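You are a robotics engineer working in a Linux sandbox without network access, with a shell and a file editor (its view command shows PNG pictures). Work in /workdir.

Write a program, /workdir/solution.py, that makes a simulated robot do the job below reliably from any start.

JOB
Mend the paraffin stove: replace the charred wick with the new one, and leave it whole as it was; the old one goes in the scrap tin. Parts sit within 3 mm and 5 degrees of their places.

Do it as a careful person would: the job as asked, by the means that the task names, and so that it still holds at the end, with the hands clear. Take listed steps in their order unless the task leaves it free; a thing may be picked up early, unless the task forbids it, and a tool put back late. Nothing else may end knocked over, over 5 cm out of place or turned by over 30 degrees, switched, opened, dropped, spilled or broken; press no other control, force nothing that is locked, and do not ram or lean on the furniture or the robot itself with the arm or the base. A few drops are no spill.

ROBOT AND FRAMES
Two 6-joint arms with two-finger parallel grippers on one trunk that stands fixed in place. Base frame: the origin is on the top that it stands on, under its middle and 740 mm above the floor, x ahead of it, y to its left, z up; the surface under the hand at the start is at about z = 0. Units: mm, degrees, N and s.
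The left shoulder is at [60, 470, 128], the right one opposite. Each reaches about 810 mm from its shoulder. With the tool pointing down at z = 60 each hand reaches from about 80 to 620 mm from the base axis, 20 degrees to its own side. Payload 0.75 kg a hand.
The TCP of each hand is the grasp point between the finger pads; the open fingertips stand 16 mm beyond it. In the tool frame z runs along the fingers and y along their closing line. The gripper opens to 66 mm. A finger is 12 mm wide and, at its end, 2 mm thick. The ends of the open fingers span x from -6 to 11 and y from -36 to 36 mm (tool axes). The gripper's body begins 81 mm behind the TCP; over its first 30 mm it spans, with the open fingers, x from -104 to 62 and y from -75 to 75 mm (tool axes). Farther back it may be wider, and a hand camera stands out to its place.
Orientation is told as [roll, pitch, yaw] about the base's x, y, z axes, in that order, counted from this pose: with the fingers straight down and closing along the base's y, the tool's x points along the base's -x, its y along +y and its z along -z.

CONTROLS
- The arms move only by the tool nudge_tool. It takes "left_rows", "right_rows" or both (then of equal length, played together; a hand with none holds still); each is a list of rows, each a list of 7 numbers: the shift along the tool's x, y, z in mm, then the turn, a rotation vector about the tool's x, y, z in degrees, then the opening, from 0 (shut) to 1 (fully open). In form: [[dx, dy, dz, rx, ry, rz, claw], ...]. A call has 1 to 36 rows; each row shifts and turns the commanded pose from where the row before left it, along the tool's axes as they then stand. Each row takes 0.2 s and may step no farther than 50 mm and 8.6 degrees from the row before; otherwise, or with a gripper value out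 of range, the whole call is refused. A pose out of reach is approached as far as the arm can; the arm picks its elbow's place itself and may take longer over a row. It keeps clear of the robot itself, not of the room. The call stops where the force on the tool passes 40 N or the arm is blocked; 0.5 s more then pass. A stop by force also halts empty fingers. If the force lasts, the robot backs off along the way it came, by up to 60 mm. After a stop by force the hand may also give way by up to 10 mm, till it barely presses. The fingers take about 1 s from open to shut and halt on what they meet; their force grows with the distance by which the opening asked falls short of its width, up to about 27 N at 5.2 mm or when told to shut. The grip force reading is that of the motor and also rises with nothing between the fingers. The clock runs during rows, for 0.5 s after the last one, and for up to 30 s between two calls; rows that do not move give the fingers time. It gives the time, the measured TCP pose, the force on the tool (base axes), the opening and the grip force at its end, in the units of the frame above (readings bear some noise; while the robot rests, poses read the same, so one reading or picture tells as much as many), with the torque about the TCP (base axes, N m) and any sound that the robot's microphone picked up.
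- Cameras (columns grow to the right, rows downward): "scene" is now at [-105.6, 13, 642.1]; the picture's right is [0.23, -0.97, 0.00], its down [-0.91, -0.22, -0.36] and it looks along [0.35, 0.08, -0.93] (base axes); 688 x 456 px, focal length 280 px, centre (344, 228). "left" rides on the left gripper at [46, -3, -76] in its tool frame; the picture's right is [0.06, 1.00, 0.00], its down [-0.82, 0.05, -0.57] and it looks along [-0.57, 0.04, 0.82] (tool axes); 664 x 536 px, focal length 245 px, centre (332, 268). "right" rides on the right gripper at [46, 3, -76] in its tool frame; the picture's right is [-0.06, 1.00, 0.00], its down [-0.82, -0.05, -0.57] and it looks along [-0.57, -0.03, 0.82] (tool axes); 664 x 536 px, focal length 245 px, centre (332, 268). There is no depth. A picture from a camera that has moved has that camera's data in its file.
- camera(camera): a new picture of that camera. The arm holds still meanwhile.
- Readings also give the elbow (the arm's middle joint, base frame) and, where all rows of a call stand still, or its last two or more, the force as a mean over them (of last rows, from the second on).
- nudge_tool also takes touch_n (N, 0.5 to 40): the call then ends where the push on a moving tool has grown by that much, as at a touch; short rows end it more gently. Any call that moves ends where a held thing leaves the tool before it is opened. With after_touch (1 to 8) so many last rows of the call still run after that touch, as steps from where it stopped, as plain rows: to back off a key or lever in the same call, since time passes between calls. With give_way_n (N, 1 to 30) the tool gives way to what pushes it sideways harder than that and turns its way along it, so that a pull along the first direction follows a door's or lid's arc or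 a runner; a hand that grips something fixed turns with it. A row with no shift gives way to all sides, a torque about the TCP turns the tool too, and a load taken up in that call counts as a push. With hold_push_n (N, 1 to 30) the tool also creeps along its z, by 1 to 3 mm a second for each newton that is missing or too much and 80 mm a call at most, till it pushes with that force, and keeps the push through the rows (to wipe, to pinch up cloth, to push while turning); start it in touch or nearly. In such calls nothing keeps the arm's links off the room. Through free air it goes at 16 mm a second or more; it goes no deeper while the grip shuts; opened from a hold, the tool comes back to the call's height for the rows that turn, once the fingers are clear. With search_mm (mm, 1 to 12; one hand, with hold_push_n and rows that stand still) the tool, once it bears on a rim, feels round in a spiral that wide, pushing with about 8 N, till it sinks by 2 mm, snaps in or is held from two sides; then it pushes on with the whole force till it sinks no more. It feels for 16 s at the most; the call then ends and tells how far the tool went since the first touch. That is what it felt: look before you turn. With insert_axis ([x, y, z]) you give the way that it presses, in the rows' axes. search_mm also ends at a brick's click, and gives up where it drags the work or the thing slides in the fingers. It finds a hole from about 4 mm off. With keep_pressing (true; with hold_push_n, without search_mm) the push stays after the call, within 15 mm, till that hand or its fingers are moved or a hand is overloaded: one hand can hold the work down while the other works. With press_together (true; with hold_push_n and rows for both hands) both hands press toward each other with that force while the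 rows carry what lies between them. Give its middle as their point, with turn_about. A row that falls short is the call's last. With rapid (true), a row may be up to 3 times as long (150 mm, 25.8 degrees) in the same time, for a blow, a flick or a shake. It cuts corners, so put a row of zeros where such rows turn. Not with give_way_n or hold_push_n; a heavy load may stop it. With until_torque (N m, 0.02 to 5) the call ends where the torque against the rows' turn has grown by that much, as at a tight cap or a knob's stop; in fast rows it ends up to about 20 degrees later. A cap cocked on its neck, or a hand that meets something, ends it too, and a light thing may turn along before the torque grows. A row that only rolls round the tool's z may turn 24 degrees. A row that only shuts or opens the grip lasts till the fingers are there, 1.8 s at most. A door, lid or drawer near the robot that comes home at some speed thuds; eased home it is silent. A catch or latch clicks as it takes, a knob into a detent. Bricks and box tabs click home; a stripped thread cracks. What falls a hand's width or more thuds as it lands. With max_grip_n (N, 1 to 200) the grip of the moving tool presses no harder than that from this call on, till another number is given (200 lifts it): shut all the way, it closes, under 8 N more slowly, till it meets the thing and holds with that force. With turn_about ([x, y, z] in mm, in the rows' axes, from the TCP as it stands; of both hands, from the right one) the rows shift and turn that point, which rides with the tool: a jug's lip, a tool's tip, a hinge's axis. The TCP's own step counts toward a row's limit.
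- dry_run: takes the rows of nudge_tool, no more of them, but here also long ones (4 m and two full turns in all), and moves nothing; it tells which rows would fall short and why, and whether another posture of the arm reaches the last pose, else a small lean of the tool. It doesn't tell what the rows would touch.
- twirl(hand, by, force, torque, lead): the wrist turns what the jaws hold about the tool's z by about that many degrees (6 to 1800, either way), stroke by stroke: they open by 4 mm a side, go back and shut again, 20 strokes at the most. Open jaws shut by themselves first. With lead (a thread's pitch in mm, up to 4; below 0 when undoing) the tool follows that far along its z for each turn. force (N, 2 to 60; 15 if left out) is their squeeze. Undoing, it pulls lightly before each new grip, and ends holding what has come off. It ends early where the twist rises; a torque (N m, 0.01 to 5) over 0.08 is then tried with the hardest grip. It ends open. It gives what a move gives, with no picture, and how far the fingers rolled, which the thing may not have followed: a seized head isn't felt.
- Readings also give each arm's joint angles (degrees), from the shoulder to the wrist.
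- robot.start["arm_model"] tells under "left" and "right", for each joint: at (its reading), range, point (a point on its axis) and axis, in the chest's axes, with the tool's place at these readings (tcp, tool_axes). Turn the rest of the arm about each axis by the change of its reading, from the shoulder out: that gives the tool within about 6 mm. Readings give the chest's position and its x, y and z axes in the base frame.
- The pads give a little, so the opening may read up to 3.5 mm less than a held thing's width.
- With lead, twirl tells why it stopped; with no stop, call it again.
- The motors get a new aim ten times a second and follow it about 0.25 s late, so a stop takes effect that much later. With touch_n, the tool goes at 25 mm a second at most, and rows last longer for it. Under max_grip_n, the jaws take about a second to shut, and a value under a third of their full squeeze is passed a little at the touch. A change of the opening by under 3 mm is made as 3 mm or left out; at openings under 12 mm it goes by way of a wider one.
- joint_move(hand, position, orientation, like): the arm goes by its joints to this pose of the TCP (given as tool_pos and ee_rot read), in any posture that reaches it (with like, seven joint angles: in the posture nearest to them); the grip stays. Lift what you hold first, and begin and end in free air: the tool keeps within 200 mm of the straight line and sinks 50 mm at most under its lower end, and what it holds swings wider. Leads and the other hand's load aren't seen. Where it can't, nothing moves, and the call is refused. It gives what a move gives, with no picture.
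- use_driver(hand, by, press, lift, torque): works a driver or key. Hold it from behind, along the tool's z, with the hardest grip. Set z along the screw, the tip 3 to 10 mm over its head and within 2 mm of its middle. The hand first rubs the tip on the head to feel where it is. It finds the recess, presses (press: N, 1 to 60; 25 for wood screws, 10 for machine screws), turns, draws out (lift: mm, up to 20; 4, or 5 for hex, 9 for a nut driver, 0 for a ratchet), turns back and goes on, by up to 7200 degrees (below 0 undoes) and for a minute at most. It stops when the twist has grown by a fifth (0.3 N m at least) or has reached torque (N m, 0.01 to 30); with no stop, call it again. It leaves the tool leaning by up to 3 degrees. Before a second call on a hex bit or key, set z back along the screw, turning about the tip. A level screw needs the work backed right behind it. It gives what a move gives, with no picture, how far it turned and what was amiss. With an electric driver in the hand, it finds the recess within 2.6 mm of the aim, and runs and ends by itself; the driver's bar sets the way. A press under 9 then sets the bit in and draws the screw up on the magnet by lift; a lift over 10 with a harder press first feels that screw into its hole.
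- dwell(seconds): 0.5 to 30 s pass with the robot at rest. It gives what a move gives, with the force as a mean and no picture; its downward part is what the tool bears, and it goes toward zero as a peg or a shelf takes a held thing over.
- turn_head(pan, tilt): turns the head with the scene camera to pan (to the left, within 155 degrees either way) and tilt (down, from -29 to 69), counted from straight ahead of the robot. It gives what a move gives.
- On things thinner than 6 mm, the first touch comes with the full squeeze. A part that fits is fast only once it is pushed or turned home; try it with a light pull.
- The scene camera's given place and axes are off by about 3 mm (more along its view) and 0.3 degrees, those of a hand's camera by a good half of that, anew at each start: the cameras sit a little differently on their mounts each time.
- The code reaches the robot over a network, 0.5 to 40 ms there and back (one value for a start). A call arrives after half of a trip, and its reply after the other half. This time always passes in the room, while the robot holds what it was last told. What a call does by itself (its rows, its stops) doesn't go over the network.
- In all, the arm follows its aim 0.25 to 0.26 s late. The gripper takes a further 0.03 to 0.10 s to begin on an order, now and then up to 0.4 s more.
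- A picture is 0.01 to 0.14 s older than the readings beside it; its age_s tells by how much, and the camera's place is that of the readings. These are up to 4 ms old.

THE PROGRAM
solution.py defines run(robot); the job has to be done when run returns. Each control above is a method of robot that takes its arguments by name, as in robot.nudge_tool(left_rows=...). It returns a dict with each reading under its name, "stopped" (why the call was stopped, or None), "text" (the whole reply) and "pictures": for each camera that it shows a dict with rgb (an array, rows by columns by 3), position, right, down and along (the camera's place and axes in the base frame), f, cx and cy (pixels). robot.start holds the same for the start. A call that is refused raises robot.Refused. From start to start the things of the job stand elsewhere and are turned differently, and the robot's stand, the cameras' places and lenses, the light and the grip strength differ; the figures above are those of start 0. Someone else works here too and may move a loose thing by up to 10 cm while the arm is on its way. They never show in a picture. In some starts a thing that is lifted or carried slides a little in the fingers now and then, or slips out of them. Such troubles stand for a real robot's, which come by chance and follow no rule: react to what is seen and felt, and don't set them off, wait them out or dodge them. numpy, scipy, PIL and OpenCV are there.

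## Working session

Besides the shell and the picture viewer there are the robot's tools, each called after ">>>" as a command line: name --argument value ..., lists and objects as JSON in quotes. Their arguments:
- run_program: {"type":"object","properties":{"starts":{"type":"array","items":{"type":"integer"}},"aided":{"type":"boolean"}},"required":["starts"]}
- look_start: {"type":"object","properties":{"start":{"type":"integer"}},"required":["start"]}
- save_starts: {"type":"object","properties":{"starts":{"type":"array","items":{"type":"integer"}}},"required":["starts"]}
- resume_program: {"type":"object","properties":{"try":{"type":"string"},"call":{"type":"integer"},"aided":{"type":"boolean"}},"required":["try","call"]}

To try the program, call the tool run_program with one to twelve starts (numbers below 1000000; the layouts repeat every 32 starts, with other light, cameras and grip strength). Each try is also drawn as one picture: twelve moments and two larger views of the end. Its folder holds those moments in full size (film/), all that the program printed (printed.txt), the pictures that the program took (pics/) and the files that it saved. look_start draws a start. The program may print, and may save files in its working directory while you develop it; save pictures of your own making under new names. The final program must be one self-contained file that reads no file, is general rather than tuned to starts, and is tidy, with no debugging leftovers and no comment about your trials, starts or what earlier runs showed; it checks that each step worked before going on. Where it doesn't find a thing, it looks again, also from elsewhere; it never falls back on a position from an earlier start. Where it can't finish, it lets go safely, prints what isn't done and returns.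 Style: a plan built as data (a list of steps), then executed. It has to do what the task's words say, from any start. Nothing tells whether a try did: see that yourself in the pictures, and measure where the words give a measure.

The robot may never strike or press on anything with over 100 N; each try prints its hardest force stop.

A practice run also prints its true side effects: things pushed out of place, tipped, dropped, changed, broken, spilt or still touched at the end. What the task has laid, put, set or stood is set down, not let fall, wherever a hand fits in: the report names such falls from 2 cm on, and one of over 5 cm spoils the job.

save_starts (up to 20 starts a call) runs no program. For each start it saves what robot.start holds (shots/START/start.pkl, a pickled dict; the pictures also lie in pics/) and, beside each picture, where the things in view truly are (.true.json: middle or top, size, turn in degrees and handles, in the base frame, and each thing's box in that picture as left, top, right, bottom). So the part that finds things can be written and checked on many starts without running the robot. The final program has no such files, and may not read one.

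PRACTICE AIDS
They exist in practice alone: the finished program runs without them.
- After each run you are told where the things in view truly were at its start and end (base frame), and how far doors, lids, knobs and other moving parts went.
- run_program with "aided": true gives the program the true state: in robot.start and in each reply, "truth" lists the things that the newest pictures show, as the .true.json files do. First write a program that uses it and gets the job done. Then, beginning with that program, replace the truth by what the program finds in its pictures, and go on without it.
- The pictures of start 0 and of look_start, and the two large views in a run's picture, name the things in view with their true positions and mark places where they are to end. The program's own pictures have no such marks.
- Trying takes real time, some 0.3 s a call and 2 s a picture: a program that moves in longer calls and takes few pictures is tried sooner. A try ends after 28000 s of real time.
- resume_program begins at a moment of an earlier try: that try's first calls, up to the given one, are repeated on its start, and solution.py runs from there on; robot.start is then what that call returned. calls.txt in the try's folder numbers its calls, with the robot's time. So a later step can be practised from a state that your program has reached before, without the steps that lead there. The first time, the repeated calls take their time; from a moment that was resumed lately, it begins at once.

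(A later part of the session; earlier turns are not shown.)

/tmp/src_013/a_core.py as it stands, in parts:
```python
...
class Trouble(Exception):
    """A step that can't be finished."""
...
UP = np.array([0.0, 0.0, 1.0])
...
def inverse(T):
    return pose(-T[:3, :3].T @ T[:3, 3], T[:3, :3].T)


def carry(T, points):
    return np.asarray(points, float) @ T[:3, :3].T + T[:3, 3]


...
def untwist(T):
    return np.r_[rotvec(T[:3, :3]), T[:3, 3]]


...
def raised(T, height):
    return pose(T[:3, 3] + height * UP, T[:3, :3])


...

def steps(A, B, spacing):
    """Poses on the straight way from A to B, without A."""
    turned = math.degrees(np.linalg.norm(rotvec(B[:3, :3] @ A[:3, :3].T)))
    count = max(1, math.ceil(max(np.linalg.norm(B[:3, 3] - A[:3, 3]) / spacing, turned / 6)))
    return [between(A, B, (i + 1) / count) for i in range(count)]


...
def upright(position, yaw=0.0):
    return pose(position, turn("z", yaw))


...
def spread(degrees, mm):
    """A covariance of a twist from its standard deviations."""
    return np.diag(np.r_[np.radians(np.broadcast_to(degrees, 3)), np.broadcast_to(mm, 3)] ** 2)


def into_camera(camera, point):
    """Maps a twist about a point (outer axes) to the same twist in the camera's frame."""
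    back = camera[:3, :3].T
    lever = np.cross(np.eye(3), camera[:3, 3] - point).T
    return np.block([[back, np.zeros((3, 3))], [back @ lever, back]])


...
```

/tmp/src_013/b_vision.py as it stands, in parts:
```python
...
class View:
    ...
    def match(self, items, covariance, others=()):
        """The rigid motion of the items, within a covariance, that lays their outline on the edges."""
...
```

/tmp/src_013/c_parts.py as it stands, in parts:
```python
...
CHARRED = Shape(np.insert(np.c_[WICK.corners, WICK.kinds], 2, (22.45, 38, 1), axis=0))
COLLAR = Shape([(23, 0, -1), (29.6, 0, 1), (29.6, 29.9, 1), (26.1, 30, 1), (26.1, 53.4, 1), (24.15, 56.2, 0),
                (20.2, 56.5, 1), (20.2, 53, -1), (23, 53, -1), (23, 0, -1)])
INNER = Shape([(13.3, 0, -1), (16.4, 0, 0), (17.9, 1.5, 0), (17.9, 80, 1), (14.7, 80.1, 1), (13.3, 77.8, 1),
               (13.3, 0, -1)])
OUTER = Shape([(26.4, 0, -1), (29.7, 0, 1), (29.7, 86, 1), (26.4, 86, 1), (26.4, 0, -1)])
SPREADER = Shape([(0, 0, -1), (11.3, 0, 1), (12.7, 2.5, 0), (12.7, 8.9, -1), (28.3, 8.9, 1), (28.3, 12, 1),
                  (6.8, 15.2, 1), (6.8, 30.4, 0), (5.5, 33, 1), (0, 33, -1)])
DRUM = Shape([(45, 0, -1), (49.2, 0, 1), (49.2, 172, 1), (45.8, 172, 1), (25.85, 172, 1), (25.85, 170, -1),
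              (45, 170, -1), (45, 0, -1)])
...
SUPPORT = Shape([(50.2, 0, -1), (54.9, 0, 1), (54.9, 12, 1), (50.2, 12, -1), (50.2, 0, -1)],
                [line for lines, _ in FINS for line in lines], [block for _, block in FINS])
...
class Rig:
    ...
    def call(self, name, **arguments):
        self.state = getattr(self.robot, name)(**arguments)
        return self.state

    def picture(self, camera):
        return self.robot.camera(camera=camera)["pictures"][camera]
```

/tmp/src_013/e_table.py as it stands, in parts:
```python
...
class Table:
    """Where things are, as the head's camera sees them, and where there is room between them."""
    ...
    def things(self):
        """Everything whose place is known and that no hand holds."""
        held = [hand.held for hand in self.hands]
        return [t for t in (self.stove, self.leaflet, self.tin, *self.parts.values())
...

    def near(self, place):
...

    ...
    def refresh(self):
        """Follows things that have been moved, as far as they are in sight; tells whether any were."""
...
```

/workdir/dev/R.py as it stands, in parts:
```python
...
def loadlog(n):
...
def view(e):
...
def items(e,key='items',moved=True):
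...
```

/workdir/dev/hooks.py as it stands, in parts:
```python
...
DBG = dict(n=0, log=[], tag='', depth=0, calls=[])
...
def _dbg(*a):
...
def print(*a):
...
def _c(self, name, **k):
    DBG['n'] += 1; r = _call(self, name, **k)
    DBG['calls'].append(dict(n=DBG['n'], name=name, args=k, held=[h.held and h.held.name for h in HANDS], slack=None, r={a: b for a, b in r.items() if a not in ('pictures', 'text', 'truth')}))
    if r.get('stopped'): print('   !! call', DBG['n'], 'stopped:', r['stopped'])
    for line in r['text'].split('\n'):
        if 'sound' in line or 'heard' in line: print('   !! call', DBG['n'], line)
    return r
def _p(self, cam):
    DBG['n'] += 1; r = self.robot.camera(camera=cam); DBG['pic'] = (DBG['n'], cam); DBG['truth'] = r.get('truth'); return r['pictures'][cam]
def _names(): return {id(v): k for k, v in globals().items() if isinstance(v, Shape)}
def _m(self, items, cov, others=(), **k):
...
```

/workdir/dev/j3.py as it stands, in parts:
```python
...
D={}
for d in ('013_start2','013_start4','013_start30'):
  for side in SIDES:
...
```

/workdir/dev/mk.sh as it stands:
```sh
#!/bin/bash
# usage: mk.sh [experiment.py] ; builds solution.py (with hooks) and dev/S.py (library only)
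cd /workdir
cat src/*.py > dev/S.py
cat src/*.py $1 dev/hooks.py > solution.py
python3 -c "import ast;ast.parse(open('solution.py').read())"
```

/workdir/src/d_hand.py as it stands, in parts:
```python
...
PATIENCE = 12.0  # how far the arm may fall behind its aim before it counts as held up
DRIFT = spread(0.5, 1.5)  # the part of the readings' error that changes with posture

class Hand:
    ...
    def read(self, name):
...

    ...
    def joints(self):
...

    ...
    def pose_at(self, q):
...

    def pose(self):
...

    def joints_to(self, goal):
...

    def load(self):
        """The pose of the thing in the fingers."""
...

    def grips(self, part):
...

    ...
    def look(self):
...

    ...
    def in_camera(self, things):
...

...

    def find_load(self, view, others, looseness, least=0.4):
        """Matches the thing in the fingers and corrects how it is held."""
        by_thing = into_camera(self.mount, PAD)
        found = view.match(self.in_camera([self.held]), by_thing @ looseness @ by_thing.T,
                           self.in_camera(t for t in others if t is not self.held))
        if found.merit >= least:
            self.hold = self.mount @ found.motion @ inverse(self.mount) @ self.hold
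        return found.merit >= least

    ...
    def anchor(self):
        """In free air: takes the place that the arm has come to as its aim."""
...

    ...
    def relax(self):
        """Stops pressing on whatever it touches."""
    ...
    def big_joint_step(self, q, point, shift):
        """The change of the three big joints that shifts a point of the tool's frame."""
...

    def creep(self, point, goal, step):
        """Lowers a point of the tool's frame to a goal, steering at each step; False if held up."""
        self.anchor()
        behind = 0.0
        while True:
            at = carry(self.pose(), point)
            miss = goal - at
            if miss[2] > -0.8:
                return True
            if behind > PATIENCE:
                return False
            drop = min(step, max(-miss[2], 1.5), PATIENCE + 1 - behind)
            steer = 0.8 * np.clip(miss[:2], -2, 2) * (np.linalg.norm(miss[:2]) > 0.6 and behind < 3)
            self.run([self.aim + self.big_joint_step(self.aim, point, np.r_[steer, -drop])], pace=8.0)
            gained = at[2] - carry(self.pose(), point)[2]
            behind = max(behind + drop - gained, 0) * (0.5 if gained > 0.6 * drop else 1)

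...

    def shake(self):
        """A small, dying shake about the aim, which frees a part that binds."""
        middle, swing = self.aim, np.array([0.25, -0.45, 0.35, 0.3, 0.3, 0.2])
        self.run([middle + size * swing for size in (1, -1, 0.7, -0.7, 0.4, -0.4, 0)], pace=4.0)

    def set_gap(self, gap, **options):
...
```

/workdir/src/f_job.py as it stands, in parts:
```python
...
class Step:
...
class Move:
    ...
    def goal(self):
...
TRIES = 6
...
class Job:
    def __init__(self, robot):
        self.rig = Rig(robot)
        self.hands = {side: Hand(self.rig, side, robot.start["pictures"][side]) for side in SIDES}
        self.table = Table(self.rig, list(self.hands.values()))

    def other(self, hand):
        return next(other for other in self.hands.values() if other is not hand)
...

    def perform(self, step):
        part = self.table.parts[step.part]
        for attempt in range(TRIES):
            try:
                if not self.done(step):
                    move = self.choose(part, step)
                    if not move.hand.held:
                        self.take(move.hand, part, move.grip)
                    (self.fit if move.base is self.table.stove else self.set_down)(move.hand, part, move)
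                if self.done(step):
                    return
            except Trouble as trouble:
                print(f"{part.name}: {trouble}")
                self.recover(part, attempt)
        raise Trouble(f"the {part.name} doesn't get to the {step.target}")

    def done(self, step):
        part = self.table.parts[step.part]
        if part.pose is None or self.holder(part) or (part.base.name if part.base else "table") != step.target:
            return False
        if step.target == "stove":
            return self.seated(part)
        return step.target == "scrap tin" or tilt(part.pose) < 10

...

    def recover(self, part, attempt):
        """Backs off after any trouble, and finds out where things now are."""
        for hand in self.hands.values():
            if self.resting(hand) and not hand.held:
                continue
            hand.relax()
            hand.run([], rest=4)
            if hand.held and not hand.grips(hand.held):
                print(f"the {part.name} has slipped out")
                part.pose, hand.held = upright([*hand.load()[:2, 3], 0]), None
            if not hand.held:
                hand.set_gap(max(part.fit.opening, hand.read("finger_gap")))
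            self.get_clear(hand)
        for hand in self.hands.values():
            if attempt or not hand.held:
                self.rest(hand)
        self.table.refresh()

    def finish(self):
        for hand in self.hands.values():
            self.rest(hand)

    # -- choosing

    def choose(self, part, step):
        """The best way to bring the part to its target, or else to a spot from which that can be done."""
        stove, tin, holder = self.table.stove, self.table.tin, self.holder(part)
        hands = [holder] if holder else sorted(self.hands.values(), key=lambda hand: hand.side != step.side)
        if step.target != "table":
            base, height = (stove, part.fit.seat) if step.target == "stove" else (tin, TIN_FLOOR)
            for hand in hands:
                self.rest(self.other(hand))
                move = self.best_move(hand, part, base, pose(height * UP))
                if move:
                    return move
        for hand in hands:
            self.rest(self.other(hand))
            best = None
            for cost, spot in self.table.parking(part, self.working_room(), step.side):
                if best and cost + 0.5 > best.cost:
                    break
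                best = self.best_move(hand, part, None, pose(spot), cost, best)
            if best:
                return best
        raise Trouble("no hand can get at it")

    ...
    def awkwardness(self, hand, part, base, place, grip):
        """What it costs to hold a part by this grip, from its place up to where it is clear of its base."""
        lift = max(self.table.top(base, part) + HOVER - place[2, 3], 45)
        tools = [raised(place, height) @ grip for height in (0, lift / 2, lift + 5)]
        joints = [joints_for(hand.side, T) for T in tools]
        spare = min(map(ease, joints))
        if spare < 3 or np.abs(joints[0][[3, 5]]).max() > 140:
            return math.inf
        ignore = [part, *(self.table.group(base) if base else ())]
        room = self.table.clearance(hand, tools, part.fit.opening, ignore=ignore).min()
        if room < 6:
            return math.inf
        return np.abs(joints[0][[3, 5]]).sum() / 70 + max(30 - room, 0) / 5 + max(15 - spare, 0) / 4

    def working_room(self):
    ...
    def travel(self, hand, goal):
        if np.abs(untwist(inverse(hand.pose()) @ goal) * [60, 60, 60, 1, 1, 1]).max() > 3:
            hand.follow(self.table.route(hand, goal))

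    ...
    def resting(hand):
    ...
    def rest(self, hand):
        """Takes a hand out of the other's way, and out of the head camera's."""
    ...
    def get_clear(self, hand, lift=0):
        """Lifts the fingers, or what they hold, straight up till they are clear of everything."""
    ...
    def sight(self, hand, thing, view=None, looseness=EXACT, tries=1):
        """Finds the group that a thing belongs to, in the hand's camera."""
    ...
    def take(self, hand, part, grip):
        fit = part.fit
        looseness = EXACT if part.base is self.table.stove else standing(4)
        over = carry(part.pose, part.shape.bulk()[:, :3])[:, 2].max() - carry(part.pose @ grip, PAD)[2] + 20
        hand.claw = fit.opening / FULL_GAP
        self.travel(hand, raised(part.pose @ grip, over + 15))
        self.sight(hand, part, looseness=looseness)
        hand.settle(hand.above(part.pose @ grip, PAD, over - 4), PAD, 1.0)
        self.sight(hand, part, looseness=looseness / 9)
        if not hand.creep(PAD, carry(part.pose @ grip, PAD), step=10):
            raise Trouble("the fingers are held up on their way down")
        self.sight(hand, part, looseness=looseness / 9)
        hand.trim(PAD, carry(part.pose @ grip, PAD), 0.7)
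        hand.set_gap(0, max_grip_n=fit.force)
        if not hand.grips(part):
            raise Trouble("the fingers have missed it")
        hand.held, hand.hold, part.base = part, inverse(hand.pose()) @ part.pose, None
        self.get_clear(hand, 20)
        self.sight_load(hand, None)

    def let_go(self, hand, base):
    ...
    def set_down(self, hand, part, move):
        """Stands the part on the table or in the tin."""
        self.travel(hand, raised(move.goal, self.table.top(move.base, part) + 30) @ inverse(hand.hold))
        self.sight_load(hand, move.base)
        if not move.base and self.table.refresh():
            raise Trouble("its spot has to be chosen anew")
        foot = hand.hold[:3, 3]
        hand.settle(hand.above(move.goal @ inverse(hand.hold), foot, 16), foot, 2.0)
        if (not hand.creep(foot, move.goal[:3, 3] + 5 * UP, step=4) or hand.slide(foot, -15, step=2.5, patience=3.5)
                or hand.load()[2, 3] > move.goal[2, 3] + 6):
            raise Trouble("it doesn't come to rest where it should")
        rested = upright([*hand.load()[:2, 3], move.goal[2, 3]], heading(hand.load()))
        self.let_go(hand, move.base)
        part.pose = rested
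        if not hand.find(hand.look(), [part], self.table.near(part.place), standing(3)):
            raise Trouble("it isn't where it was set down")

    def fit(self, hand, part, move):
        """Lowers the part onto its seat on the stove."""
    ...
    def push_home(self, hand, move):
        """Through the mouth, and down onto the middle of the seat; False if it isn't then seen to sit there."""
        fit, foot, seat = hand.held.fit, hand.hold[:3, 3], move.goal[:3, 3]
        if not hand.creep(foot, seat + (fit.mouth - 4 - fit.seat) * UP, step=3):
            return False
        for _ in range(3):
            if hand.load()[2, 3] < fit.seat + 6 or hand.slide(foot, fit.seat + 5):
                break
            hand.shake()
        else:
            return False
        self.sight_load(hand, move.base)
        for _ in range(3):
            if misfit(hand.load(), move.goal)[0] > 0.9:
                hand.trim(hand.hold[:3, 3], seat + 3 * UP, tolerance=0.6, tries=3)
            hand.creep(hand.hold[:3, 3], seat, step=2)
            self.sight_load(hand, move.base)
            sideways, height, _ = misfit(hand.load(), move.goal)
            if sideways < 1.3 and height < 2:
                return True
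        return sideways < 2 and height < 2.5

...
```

```bash
cd /workdir/dev && cat > t18.py <<'E'
from R import *
import collections
S=collections.defaultdict(list)
TOP=dict(SUPPORT=0,DRUM=1,SPREADER=2,OUTER=3,INNER=4,COLLAR=5,CHARRED=6)
for run in ('012_start5','012_start0','012_start3','013_start30','013_start4','013_start2'):
    log=loadlog(run); seen=collections.Counter()
    for i,e in enumerate(log):
        names=[n for n,_ in e['items']]
        if e['pic'] and e['pic'][1]!='scene' and 'CHARRED' in names and 'TANK' in names and e['pic'][0]>14:
            top=min((n for n in names if n in TOP),key=TOP.get); seen[top]+=1
            if seen[top]>2: continue
            v=view(e); its=items(e); k=names.index(top); rest=its[:k]+its[k+1:]
            B=into_camera(inverse(its[k][1]),np.zeros(3))
            m=v.match([its[k]],B@spread(1,1.2)@B.T,rest+items(e,'others',False))
            S[top].append(f"{m.merit:.2f}")
    print(run,dict(S)); S.clear()
E
python3 t18.py
```

```text
012_start5 {'SUPPORT': ['0.91', '0.86'], 'DRUM': ['0.88', '0.85'], 'SPREADER': ['0.89', '0.86'], 'OUTER': ['0.89', '0.87'], 'INNER': ['0.90', '0.88'], 'COLLAR': ['0.84', '0.83'], 'CHARRED': ['0.27', '0.23']}
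012_start0 {'SUPPORT': ['0.79', '0.86'], 'DRUM': ['0.90', '0.89'], 'SPREADER': ['0.83', '0.88'], 'OUTER': ['0.90', '0.88'], 'INNER': ['0.88', '0.89'], 'COLLAR': ['0.79', '0.78'], 'CHARRED': ['0.86', '0.87']}
012_start3 {'SUPPORT': ['0.79', '0.84'], 'DRUM': ['0.92', '0.88'], 'SPREADER': ['0.86', '0.85'], 'OUTER': ['0.90', '0.86'], 'INNER': ['0.86', '0.87'], 'COLLAR': ['0.78', '0.81'], 'CHARRED': ['0.86', '0.89']}
013_start30 {'SUPPORT': ['0.80', '0.84'], 'DRUM': ['0.93', '0.88'], 'SPREADER': ['0.86', '0.87'], 'OUTER': ['0.90', '0.87'], 'INNER': ['0.87', '0.86'], 'COLLAR': ['0.78', '0.80'], 'CHARRED': ['0.83', '0.89']}
013_start4 {'SUPPORT': ['0.87', '0.89'], 'DRUM': ['0.92', '0.86'], 'SPREADER': ['0.89', '0.89'], 'OUTER': ['0.89', '0.87'], 'INNER': ['0.90', '0.90'], 'COLLAR': ['0.86', '0.85'], 'CHARRED': ['0.89', '0.91']}
013_start2 {'SUPPORT': ['0.76', '0.79'], 'DRUM': ['0.93', '0.89'], 'SPREADER': ['0.85', '0.85'], 'OUTER': ['0.86', '0.86'], 'INNER': ['0.83', '0.83'], 'COLLAR': ['0.80', '0.81'], 'CHARRED': ['0.83', '0.83']}
```

```bash
cd /workdir && python3 - <<'E'
s=open('src/d_hand.py').read()
a=s.index('    def creep(self'); b=s.index('    def shake')
s=s[:a]+'''    def advance(self, point, goal, step, patience, shift):
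        """Takes a point of the tool's frame up or down to a goal, steering at each step; False if held up."""
        way, behind = math.copysign(1, goal[2] - carry(self.pose(), point)[2]), 0.0
        while True:
            miss = goal - carry(self.pose(), point)
            if way * miss[2] < 0.8:
                return True
            if behind > patience or (way < 0 and behind > 4 and self.read("contact_force")[2] > BEARING):
                return False
            onward = min(step, max(way * miss[2], 1.5), patience + 1 - behind)
            shift(np.r_[0.7 * np.clip(miss[:2], -2, 2) * (np.linalg.norm(miss[:2]) > 0.7), way * onward])
            gained = max(way * (miss - goal + carry(self.pose(), point))[2], 0)
            behind = max(behind + onward - gained, 0) * (0.5 if gained > 0.6 * onward else 1)

    def creep(self, point, goal, step):
        """A short, exact descent by the big joints alone."""
        def shift(by):
            self.run([self.aim + self.big_joint_step(self.aim, point, by)], pace=8.0)

        self.anchor()
        return carry(self.pose(), point)[2] < goal[2] or self.advance(point, goal, step, PATIENCE, shift)

    def slide(self, point, height, step=10.0, patience=PATIENCE):
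        """Straight up or down without turning, as a guided part has to go."""
        def shift(by):
            aimed = self.pose_at(self.aim)
            self.run([self.joints_to(T) for T in steps(aimed, pose(by) @ aimed, 4.0)], pace=5.0)

        return self.advance(point, np.r_[carry(self.pose(), point)[:2], height], step, patience, shift)

'''+s[b:]
s=s.replace('''DRIFT = spread''','''BEARING = 9.0  # an upward force that the joints' friction doesn't feign
DRIFT = spread''')
open('src/d_hand.py','w').write(s)

s=open('src/c_parts.py').read()
s=s.replace('''        self.state = getattr(self.robot, name)(**arguments)
        return self.state
''','''        try:
            self.state = getattr(self.robot, name)(**arguments)
        except self.robot.Refused as refusal:
            raise Trouble(f"{name} was refused: {refusal}") from refusal
        return self.state
''')
open('src/c_parts.py','w').write(s)

s=open('src/f_job.py').read()
s=s.replace('''        self.table = Table(self.rig, list(self.hands.values()))
''','''        self.table = Table(self.rig, list(self.hands.values()))
        self.mishaps = []  # tool poses at which something went wrong
''')
a=s.index('    def perform(self'); b=s.index('    def done(self')
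s=s[:a]+'''    def perform(self, step):
        part, troubles = self.table.parts[step.part], 0
        for _ in range(TRIES):
            try:
                if troubles:
                    self.recover(part, thorough=troubles > 1)
                for cover in [t for t in self.table.things() if t.base is part]:
                    self.perform(Step(cover.name, "table", step.side))
                if not self.done(step):
                    move = self.choose(part, step)
                    if not move.hand.held:
                        self.take(move.hand, part, move.grip)
                    (self.fit if move.base is self.table.stove else self.set_down)(move.hand, part, move)
                if self.done(step):
                    return
            except Trouble as trouble:
                print(f"{part.name}: {trouble}")
                self.mishaps += [hand.pose() for hand in self.hands.values()]
                troubles += 1
        raise Trouble(f"the {part.name} doesn't get to the {step.target}")

'''+s[b:]
a=s.index('    def recover(self'); b=s.index('    # -- choosing')
s=s[:a]+'''    def recover(self, part, thorough):
        """Backs off after any trouble, and finds out where things now are."""
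        for hand in self.hands.values():
            if self.resting(hand) and not hand.held:
                continue
            hand.relax()
            hand.run([], rest=4)
            if hand.held and not hand.grips(hand.held):
                print(f"the {part.name} has slipped out")
                part.pose, hand.held = upright([*hand.load()[:2, 3], 0]), None
            if not hand.held:
                hand.set_gap(max(part.fit.opening, hand.read("finger_gap")))
            self.get_clear(hand)
        for hand in self.hands.values():
            if thorough or not hand.held:
                self.rest(hand)
        self.table.refresh()
        collar = self.table.parts["collar"]
        if part.pose is None and part.name == "charred wick":
            print("the charred wick may have come off inside the collar")
            part.pose, part.base, collar.base = collar.pose, None, part

    def finish(self):
        """Puts down whatever is still held, and takes the hands away."""
        for hand in self.hands.values():
            for action in (self.park_load, self.shed_load, self.rest):
                try:
                    action(hand)
                except Trouble as trouble:
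                    print(f"while leaving off: {trouble}")

    def park_load(self, hand):
        if hand.held:
            self.recover(hand.held, thorough=False)
        if hand.held:
            self.perform(Step(hand.held.name, "table", hand.side))

    def shed_load(self, hand):
        """Lowers a part till something bears it, wherever that is, and lets go."""
        if hand.held:
            hand.slide(hand.hold[:3, 3], -15, step=5)
            self.let_go(hand, None)

'''+s[b:]
s=s.replace('''        hands = [holder] if holder else sorted(''','''        if part.pose is None:
            raise Trouble("it is nowhere to be seen")
        hands = [holder] if holder else sorted(''')
s=s.replace('''        return np.abs(joints[0][[3, 5]]).sum() / 70 + max(30 - room, 0) / 5 + max(15 - spare, 0) / 4
''','''        mishaps = sum(apart(T, tools[1], 200) < 70 for T in self.mishaps)
        return np.abs(joints[0][[3, 5]]).sum() / 70 + max(30 - room, 0) / 5 + max(15 - spare, 0) / 4 + mishaps
''')
s=s.replace('''        if np.abs(untwist(inverse(hand.pose()) @ goal) * [60, 60, 60, 1, 1, 1]).max() > 3:''','''        if apart(hand.pose(), goal, 60) > 3:''')
s=s.replace('''        self.travel(hand, raised(part.pose @ grip, over + 15))
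        self.sight(hand, part, looseness=looseness)
''','''        self.travel(hand, raised(part.pose @ grip, over + 15))
        view = hand.look()
        self.sight(hand, part, view, looseness)
        if not hand.sees(view, part, self.table.near(part.place)):
            part.pose = None
            raise Trouble("it isn't in its place")
''')
s=s.replace('''        if (not hand.creep(foot, move.goal[:3, 3] + 5 * UP, step=4) or hand.slide(foot, -15, step=2.5, patience=3.5)
                or hand.load()[2, 3] > move.goal[2, 3] + 6):
            raise''','''        if hand.creep(foot, move.goal[:3, 3] + 2 * UP, step=4):
            hand.slide(foot, -15, step=2.5, patience=3.5)
        if abs(hand.load()[2, 3] - move.goal[2, 3]) > 7:
            raise''')
s=s.replace("seat + (fit.mouth - 4 - fit.seat) * UP, step=3)","seat + max(fit.mouth - 8 - fit.seat, 3) * UP, step=3)")
open('src/f_job.py','w').write(s)

s=open('src/d_hand.py').read()
s=s.replace('''    def find_load(self''','''    def sees(self, view, thing, others):
        """Whether a thing shows just where it is thought to be."""
        by_thing = into_camera(self.pose() @ self.mount, thing.place)
        return view.match(self.in_camera([thing]), by_thing @ spread(1, 1.2) @ by_thing.T,
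                          self.in_camera(t for t in others if t is not thing)).score > 0.45

    def find_load(self''')
open('src/d_hand.py','w').write(s)

s=open('src/a_core.py').read()
s=s.replace('''def steps(A, B''','''def apart(A, B, lever):
    """How far two poses differ, with a turn counted at a lever."""
    return np.linalg.norm(untwist(inverse(A) @ B) * [lever, lever, lever, 1, 1, 1])


def steps(A, B''')
open('src/a_core.py','w').write(s)

s=open('dev/hooks.py').read()
s=s.replace('''        if 'sound' in line or 'heard' in line: print('   !! call', DBG['n'], line)
''','''        if not line.startswith(('time:', 'left', 'right', 'chest', 'head pan')) and line.strip() and not line.startswith(('truth', 'stopped')): print('   !! call', DBG['n'], line[:300])
''')
s=s.replace("DBG['truth'] = r.get('truth'); return","_truth(r.get('truth')); return")
s=s.replace("def _names()","""_T = {}
def _truth(ts):
    for t in ts or ():
        p = t.get('middle') or t.get('top'); v = (*[round(x) for x in p], round(t.get('turn', t.get('turned', 0)) or 0))
        if _T.get(t['name']) != v: _dbg('        T', t['name'], v)
        _T[t['name']] = v
def _names()""")
open('dev/hooks.py','w').write(s)
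E
python3 -c "
import json,glob
print(json.load(open(glob.glob('/workdir/shots/0/pics/*scene*.true.json')[0])))" | cut -c1-700; grep -n "gauge\|slack\|SAG" dev/t16.py src/*.py | cut -c1-150; bash dev/mk.sh dev/x0.py
```

```text
{'time_s': 0.0, 'things': [{'name': 'new wick', 'centre': [126.0, 292.0, 26.0], 'size': [45.0, 45.0, 52.0], 'yaw': 65.0, 'tilt': 0, 'foot_top_z': [0.0, 52.0], 'box': [240, 196, 265, 221]}, {'name': 'flame spreader', 'centre': [170.0, 100.0, 204.0], 'size': [57.0, 57.0, 33.0], 'yaw': -90.0, 'tilt': 0, 'foot_top_z': [187.0, 220.0], 'box': [319, 157, 341, 168]}, {'name': 'stove drum', 'centre': [170.0, 100.0, 158.0], 'size': [98.0, 98.0, 172.0], 'yaw': -90.0, 'tilt': 0, 'foot_top_z': [72.0, 244.0], 'box': [302, 132, 360, 220]}, {'name': 'pan support', 'centre': [170.0, 100.0, 249.0], 'size': [126.0, 126.0, 34.0], 'yaw': -90.0, 'tilt': 0, 'foot_top_z': [232.0, 266.0], 'box': [282, 111, 375, 190]
dev/t16.py:9:            s.cmd[side]=forward(side,joints_for(side,T)-SAG)
dev/t16.py:15:        q=joints_for(side,s.cmd[side])+SAG-h.play; T=forward(side,q)
dev/t16.py:34:        t0=time.time(); r=_rt(s,hand,goal); room=s.clearance(hand,r,hand.read('finger_gap'),hand.burden(),slack=-99)
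src/d_hand.py:5:STRAIN = np.array([0, 0.0019, 0, 0, 0, 0])  # the shoulder's added slack and sag, per mm of the arm's overhang
src/d_hand.py:15:    and a twist that drifts with posture. The joints' friction acts as slack, which each move takes up.
src/d_hand.py:145:        """The pose that has to be asked for, to get to the aim; `play` is the slack's share that is taken up."""
src/e_table.py:138:    def clearance(self, hand, tools, gap, load=None, ignore=(), slack=0.0):
src/e_table.py:141:        if min(map(ease, joints)) < slack:
src/e_table.py:157:        slack = min(0.0, ease(joints_for(hand.side, start)) - 2)
src/e_table.py:163:            room = self.clearance(hand, tools, hand.read("finger_gap"), hand.burden(), slack=slack)
src/f_job.py:291:        rooms = [self.table.clearance(hand, [post], FULL_GAP, slack=5) for post in posts]
```

```bash
cd /workdir && python3 - <<'E'
s=open('dev/hooks.py').read()
s=s.replace("""    for t in ts or ():
        p = t.get('middle') or t.get('top'); v = (*[round(x) for x in p], round(t.get('turn', t.get('turned', 0)) or 0))
""","""    if isinstance(ts, dict): ts = ts.get('things')
    for t in ts or ():
        p = t.get('centre') or t.get('top') or (0, 0, 0); v = (*[round(x) for x in p], round(t.get('yaw') or 0), round(t.get('tilt') or 0))
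""")
open('dev/hooks.py','w').write(s)
s=open('dev/t16.py').read(); print(s)
E
bash dev/mk.sh dev/x0.py
```

```text
"""kinematic dry run of the whole job, vision mocked"""
from t12 import *
import time
class Sim:
    def __init__(s,st):
        s.start=st; s.state=dict(st); s.n=0; s.rows=0; s.cmd={}; s.pics=0
        for side in SIDES:
            T=pose(st[side+'_tool_pos'],Rotation.from_euler('xyz',st[side+'_ee_rot'],degrees=True).as_matrix()@FINGERS_DOWN)
            s.cmd[side]=forward(side,joints_for(side,T)-SAG)
    def camera(s,camera): s.pics+=1; return s.start
    def turn_head(s,**k): return s.state
    def nudge_tool(s,left_rows=None,right_rows=None,**k):
        s.n+=1; side='left' if left_rows else 'right'; rows=left_rows or right_rows; s.rows+=len(rows); h=s.job.hands[side]
        for r in rows: s.cmd[side]=s.cmd[side]@twist(np.r_[np.radians(r[3:6]),r[:3]])
        q=joints_for(side,s.cmd[side])+SAG-h.play; T=forward(side,q)
        if h.held:
            L=T@h.hold; tb=s.job.table; floor=h.held.fit.seat if np.linalg.norm((L[:3,3]-tb.stove.place)[:2])<5 else 4*(np.linalg.norm((L[:3,3]-tb.tin.place)[:2])<20)
            if L[2,3]<floor: T=raised(T,floor-L[2,3])
        st=dict(s.state); st[side+'_tool_pos']=T[:3,3]; st[side+'_ee_rot']=Rotation.from_matrix(T[:3,:3]@FINGERS_DOWN).as_euler('xyz',degrees=True)
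        st[side+'_finger_gap']=max(rows[-1][6]*66,s.part.fit.width if s.part else 0); st['stopped']=None; s.state=st; return st
class NoView: pass
def mock():
    Hand.look=lambda s:(setattr(s.rig.robot,'pics',s.rig.robot.pics+1),NoView())[1]
    Hand.find=lambda *a,**k:True; Hand.find_load=lambda *a,**k:True; Table.refresh=lambda s:False; Hand.calibrate=lambda *a:True
    _ch=Job.choose
    def ch(s,part,step):
        t0=time.time(); s.rig.robot.part=part; m=_ch(s,part,step)
        def az(T): return round(wrapped(heading(T@pose(rotation=FINGERS_DOWN))-bearing(m.hand.side,T[:3,3])))
        print(f"   {part.name[:8]:8s}->{step.target[:5]} {m.hand.side[0]} cost {m.cost:.1f} lean {180-tilt(m.grip):.0f} az {az(part.pose@m.grip)} {az(m.goal@m.grip)} goal {m.goal[:2,3].round()} yaw {heading(m.goal):.0f} {time.time()-t0:.1f}s")
        return m
    Job.choose=ch
    _rt=Table.route
    def rt(s,hand,goal):
        t0=time.time(); r=_rt(s,hand,goal); room=s.clearance(hand,r,hand.read('finger_gap'),hand.burden(),slack=-99)
        if time.time()-t0>1.5 or room.min()<10 or V: print(f'      route {hand.side} n {len(r)} room {room.min():.0f} {time.time()-t0:.1f}s')
        return r
    Table.route=rt
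    _fa=Table.find_all
    def fa(s):
        f=f'/tmp/fa{s.rig.robot.i}.pkl'
        try: P,s.bare=pickle.load(open(f,'rb'))
        except FileNotFoundError:
            t0=time.time(); _fa(s); print('find_all',round(time.time()-t0)); P={t.name:t.pose for t in s.things()}; pickle.dump((P,s.bare),open(f,'wb'))
        for t in (s.stove,s.tin,s.leaflet,*s.parts.values()):
            t.pose=P.get(t.name)
            if t.name in PARTS and t.name!='new wick': t.base=s.stove
        tr=s.rig.robot.truth
        print(' '.join('none' if th.pose is None else f"{np.round(th.place[:2]).astype(int)}{np.round(th.place[:2]-tr[n][key][:2]).astype(int)}" for th,n,key in ((s.stove,'stove drum','centre'),(s.leaflet,'leaflet','centre'),(s.tin,'stove scrap','top'),(s.parts['new wick'],'new wick','centre'))))
    Table.find_all=fa
V=False
if __name__=='__main__':
    mock()
    for i in eval(sys.argv[1]):
        v,t,st=scene(i); r=Sim(st); r.i=i; r.truth=t; r.part=None; job=r.job=Job(r); print('== start',i); t0=time.time()
        try:
            job.prepare()
            for step in make_plan(): job.perform(step)
            job.finish()
        except Trouble as e: print('FAILED',e)
        print('calls',r.n,'rows',r.rows,'pics',r.pics,f'{time.time()-t0:.0f}s',flush=True)
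```

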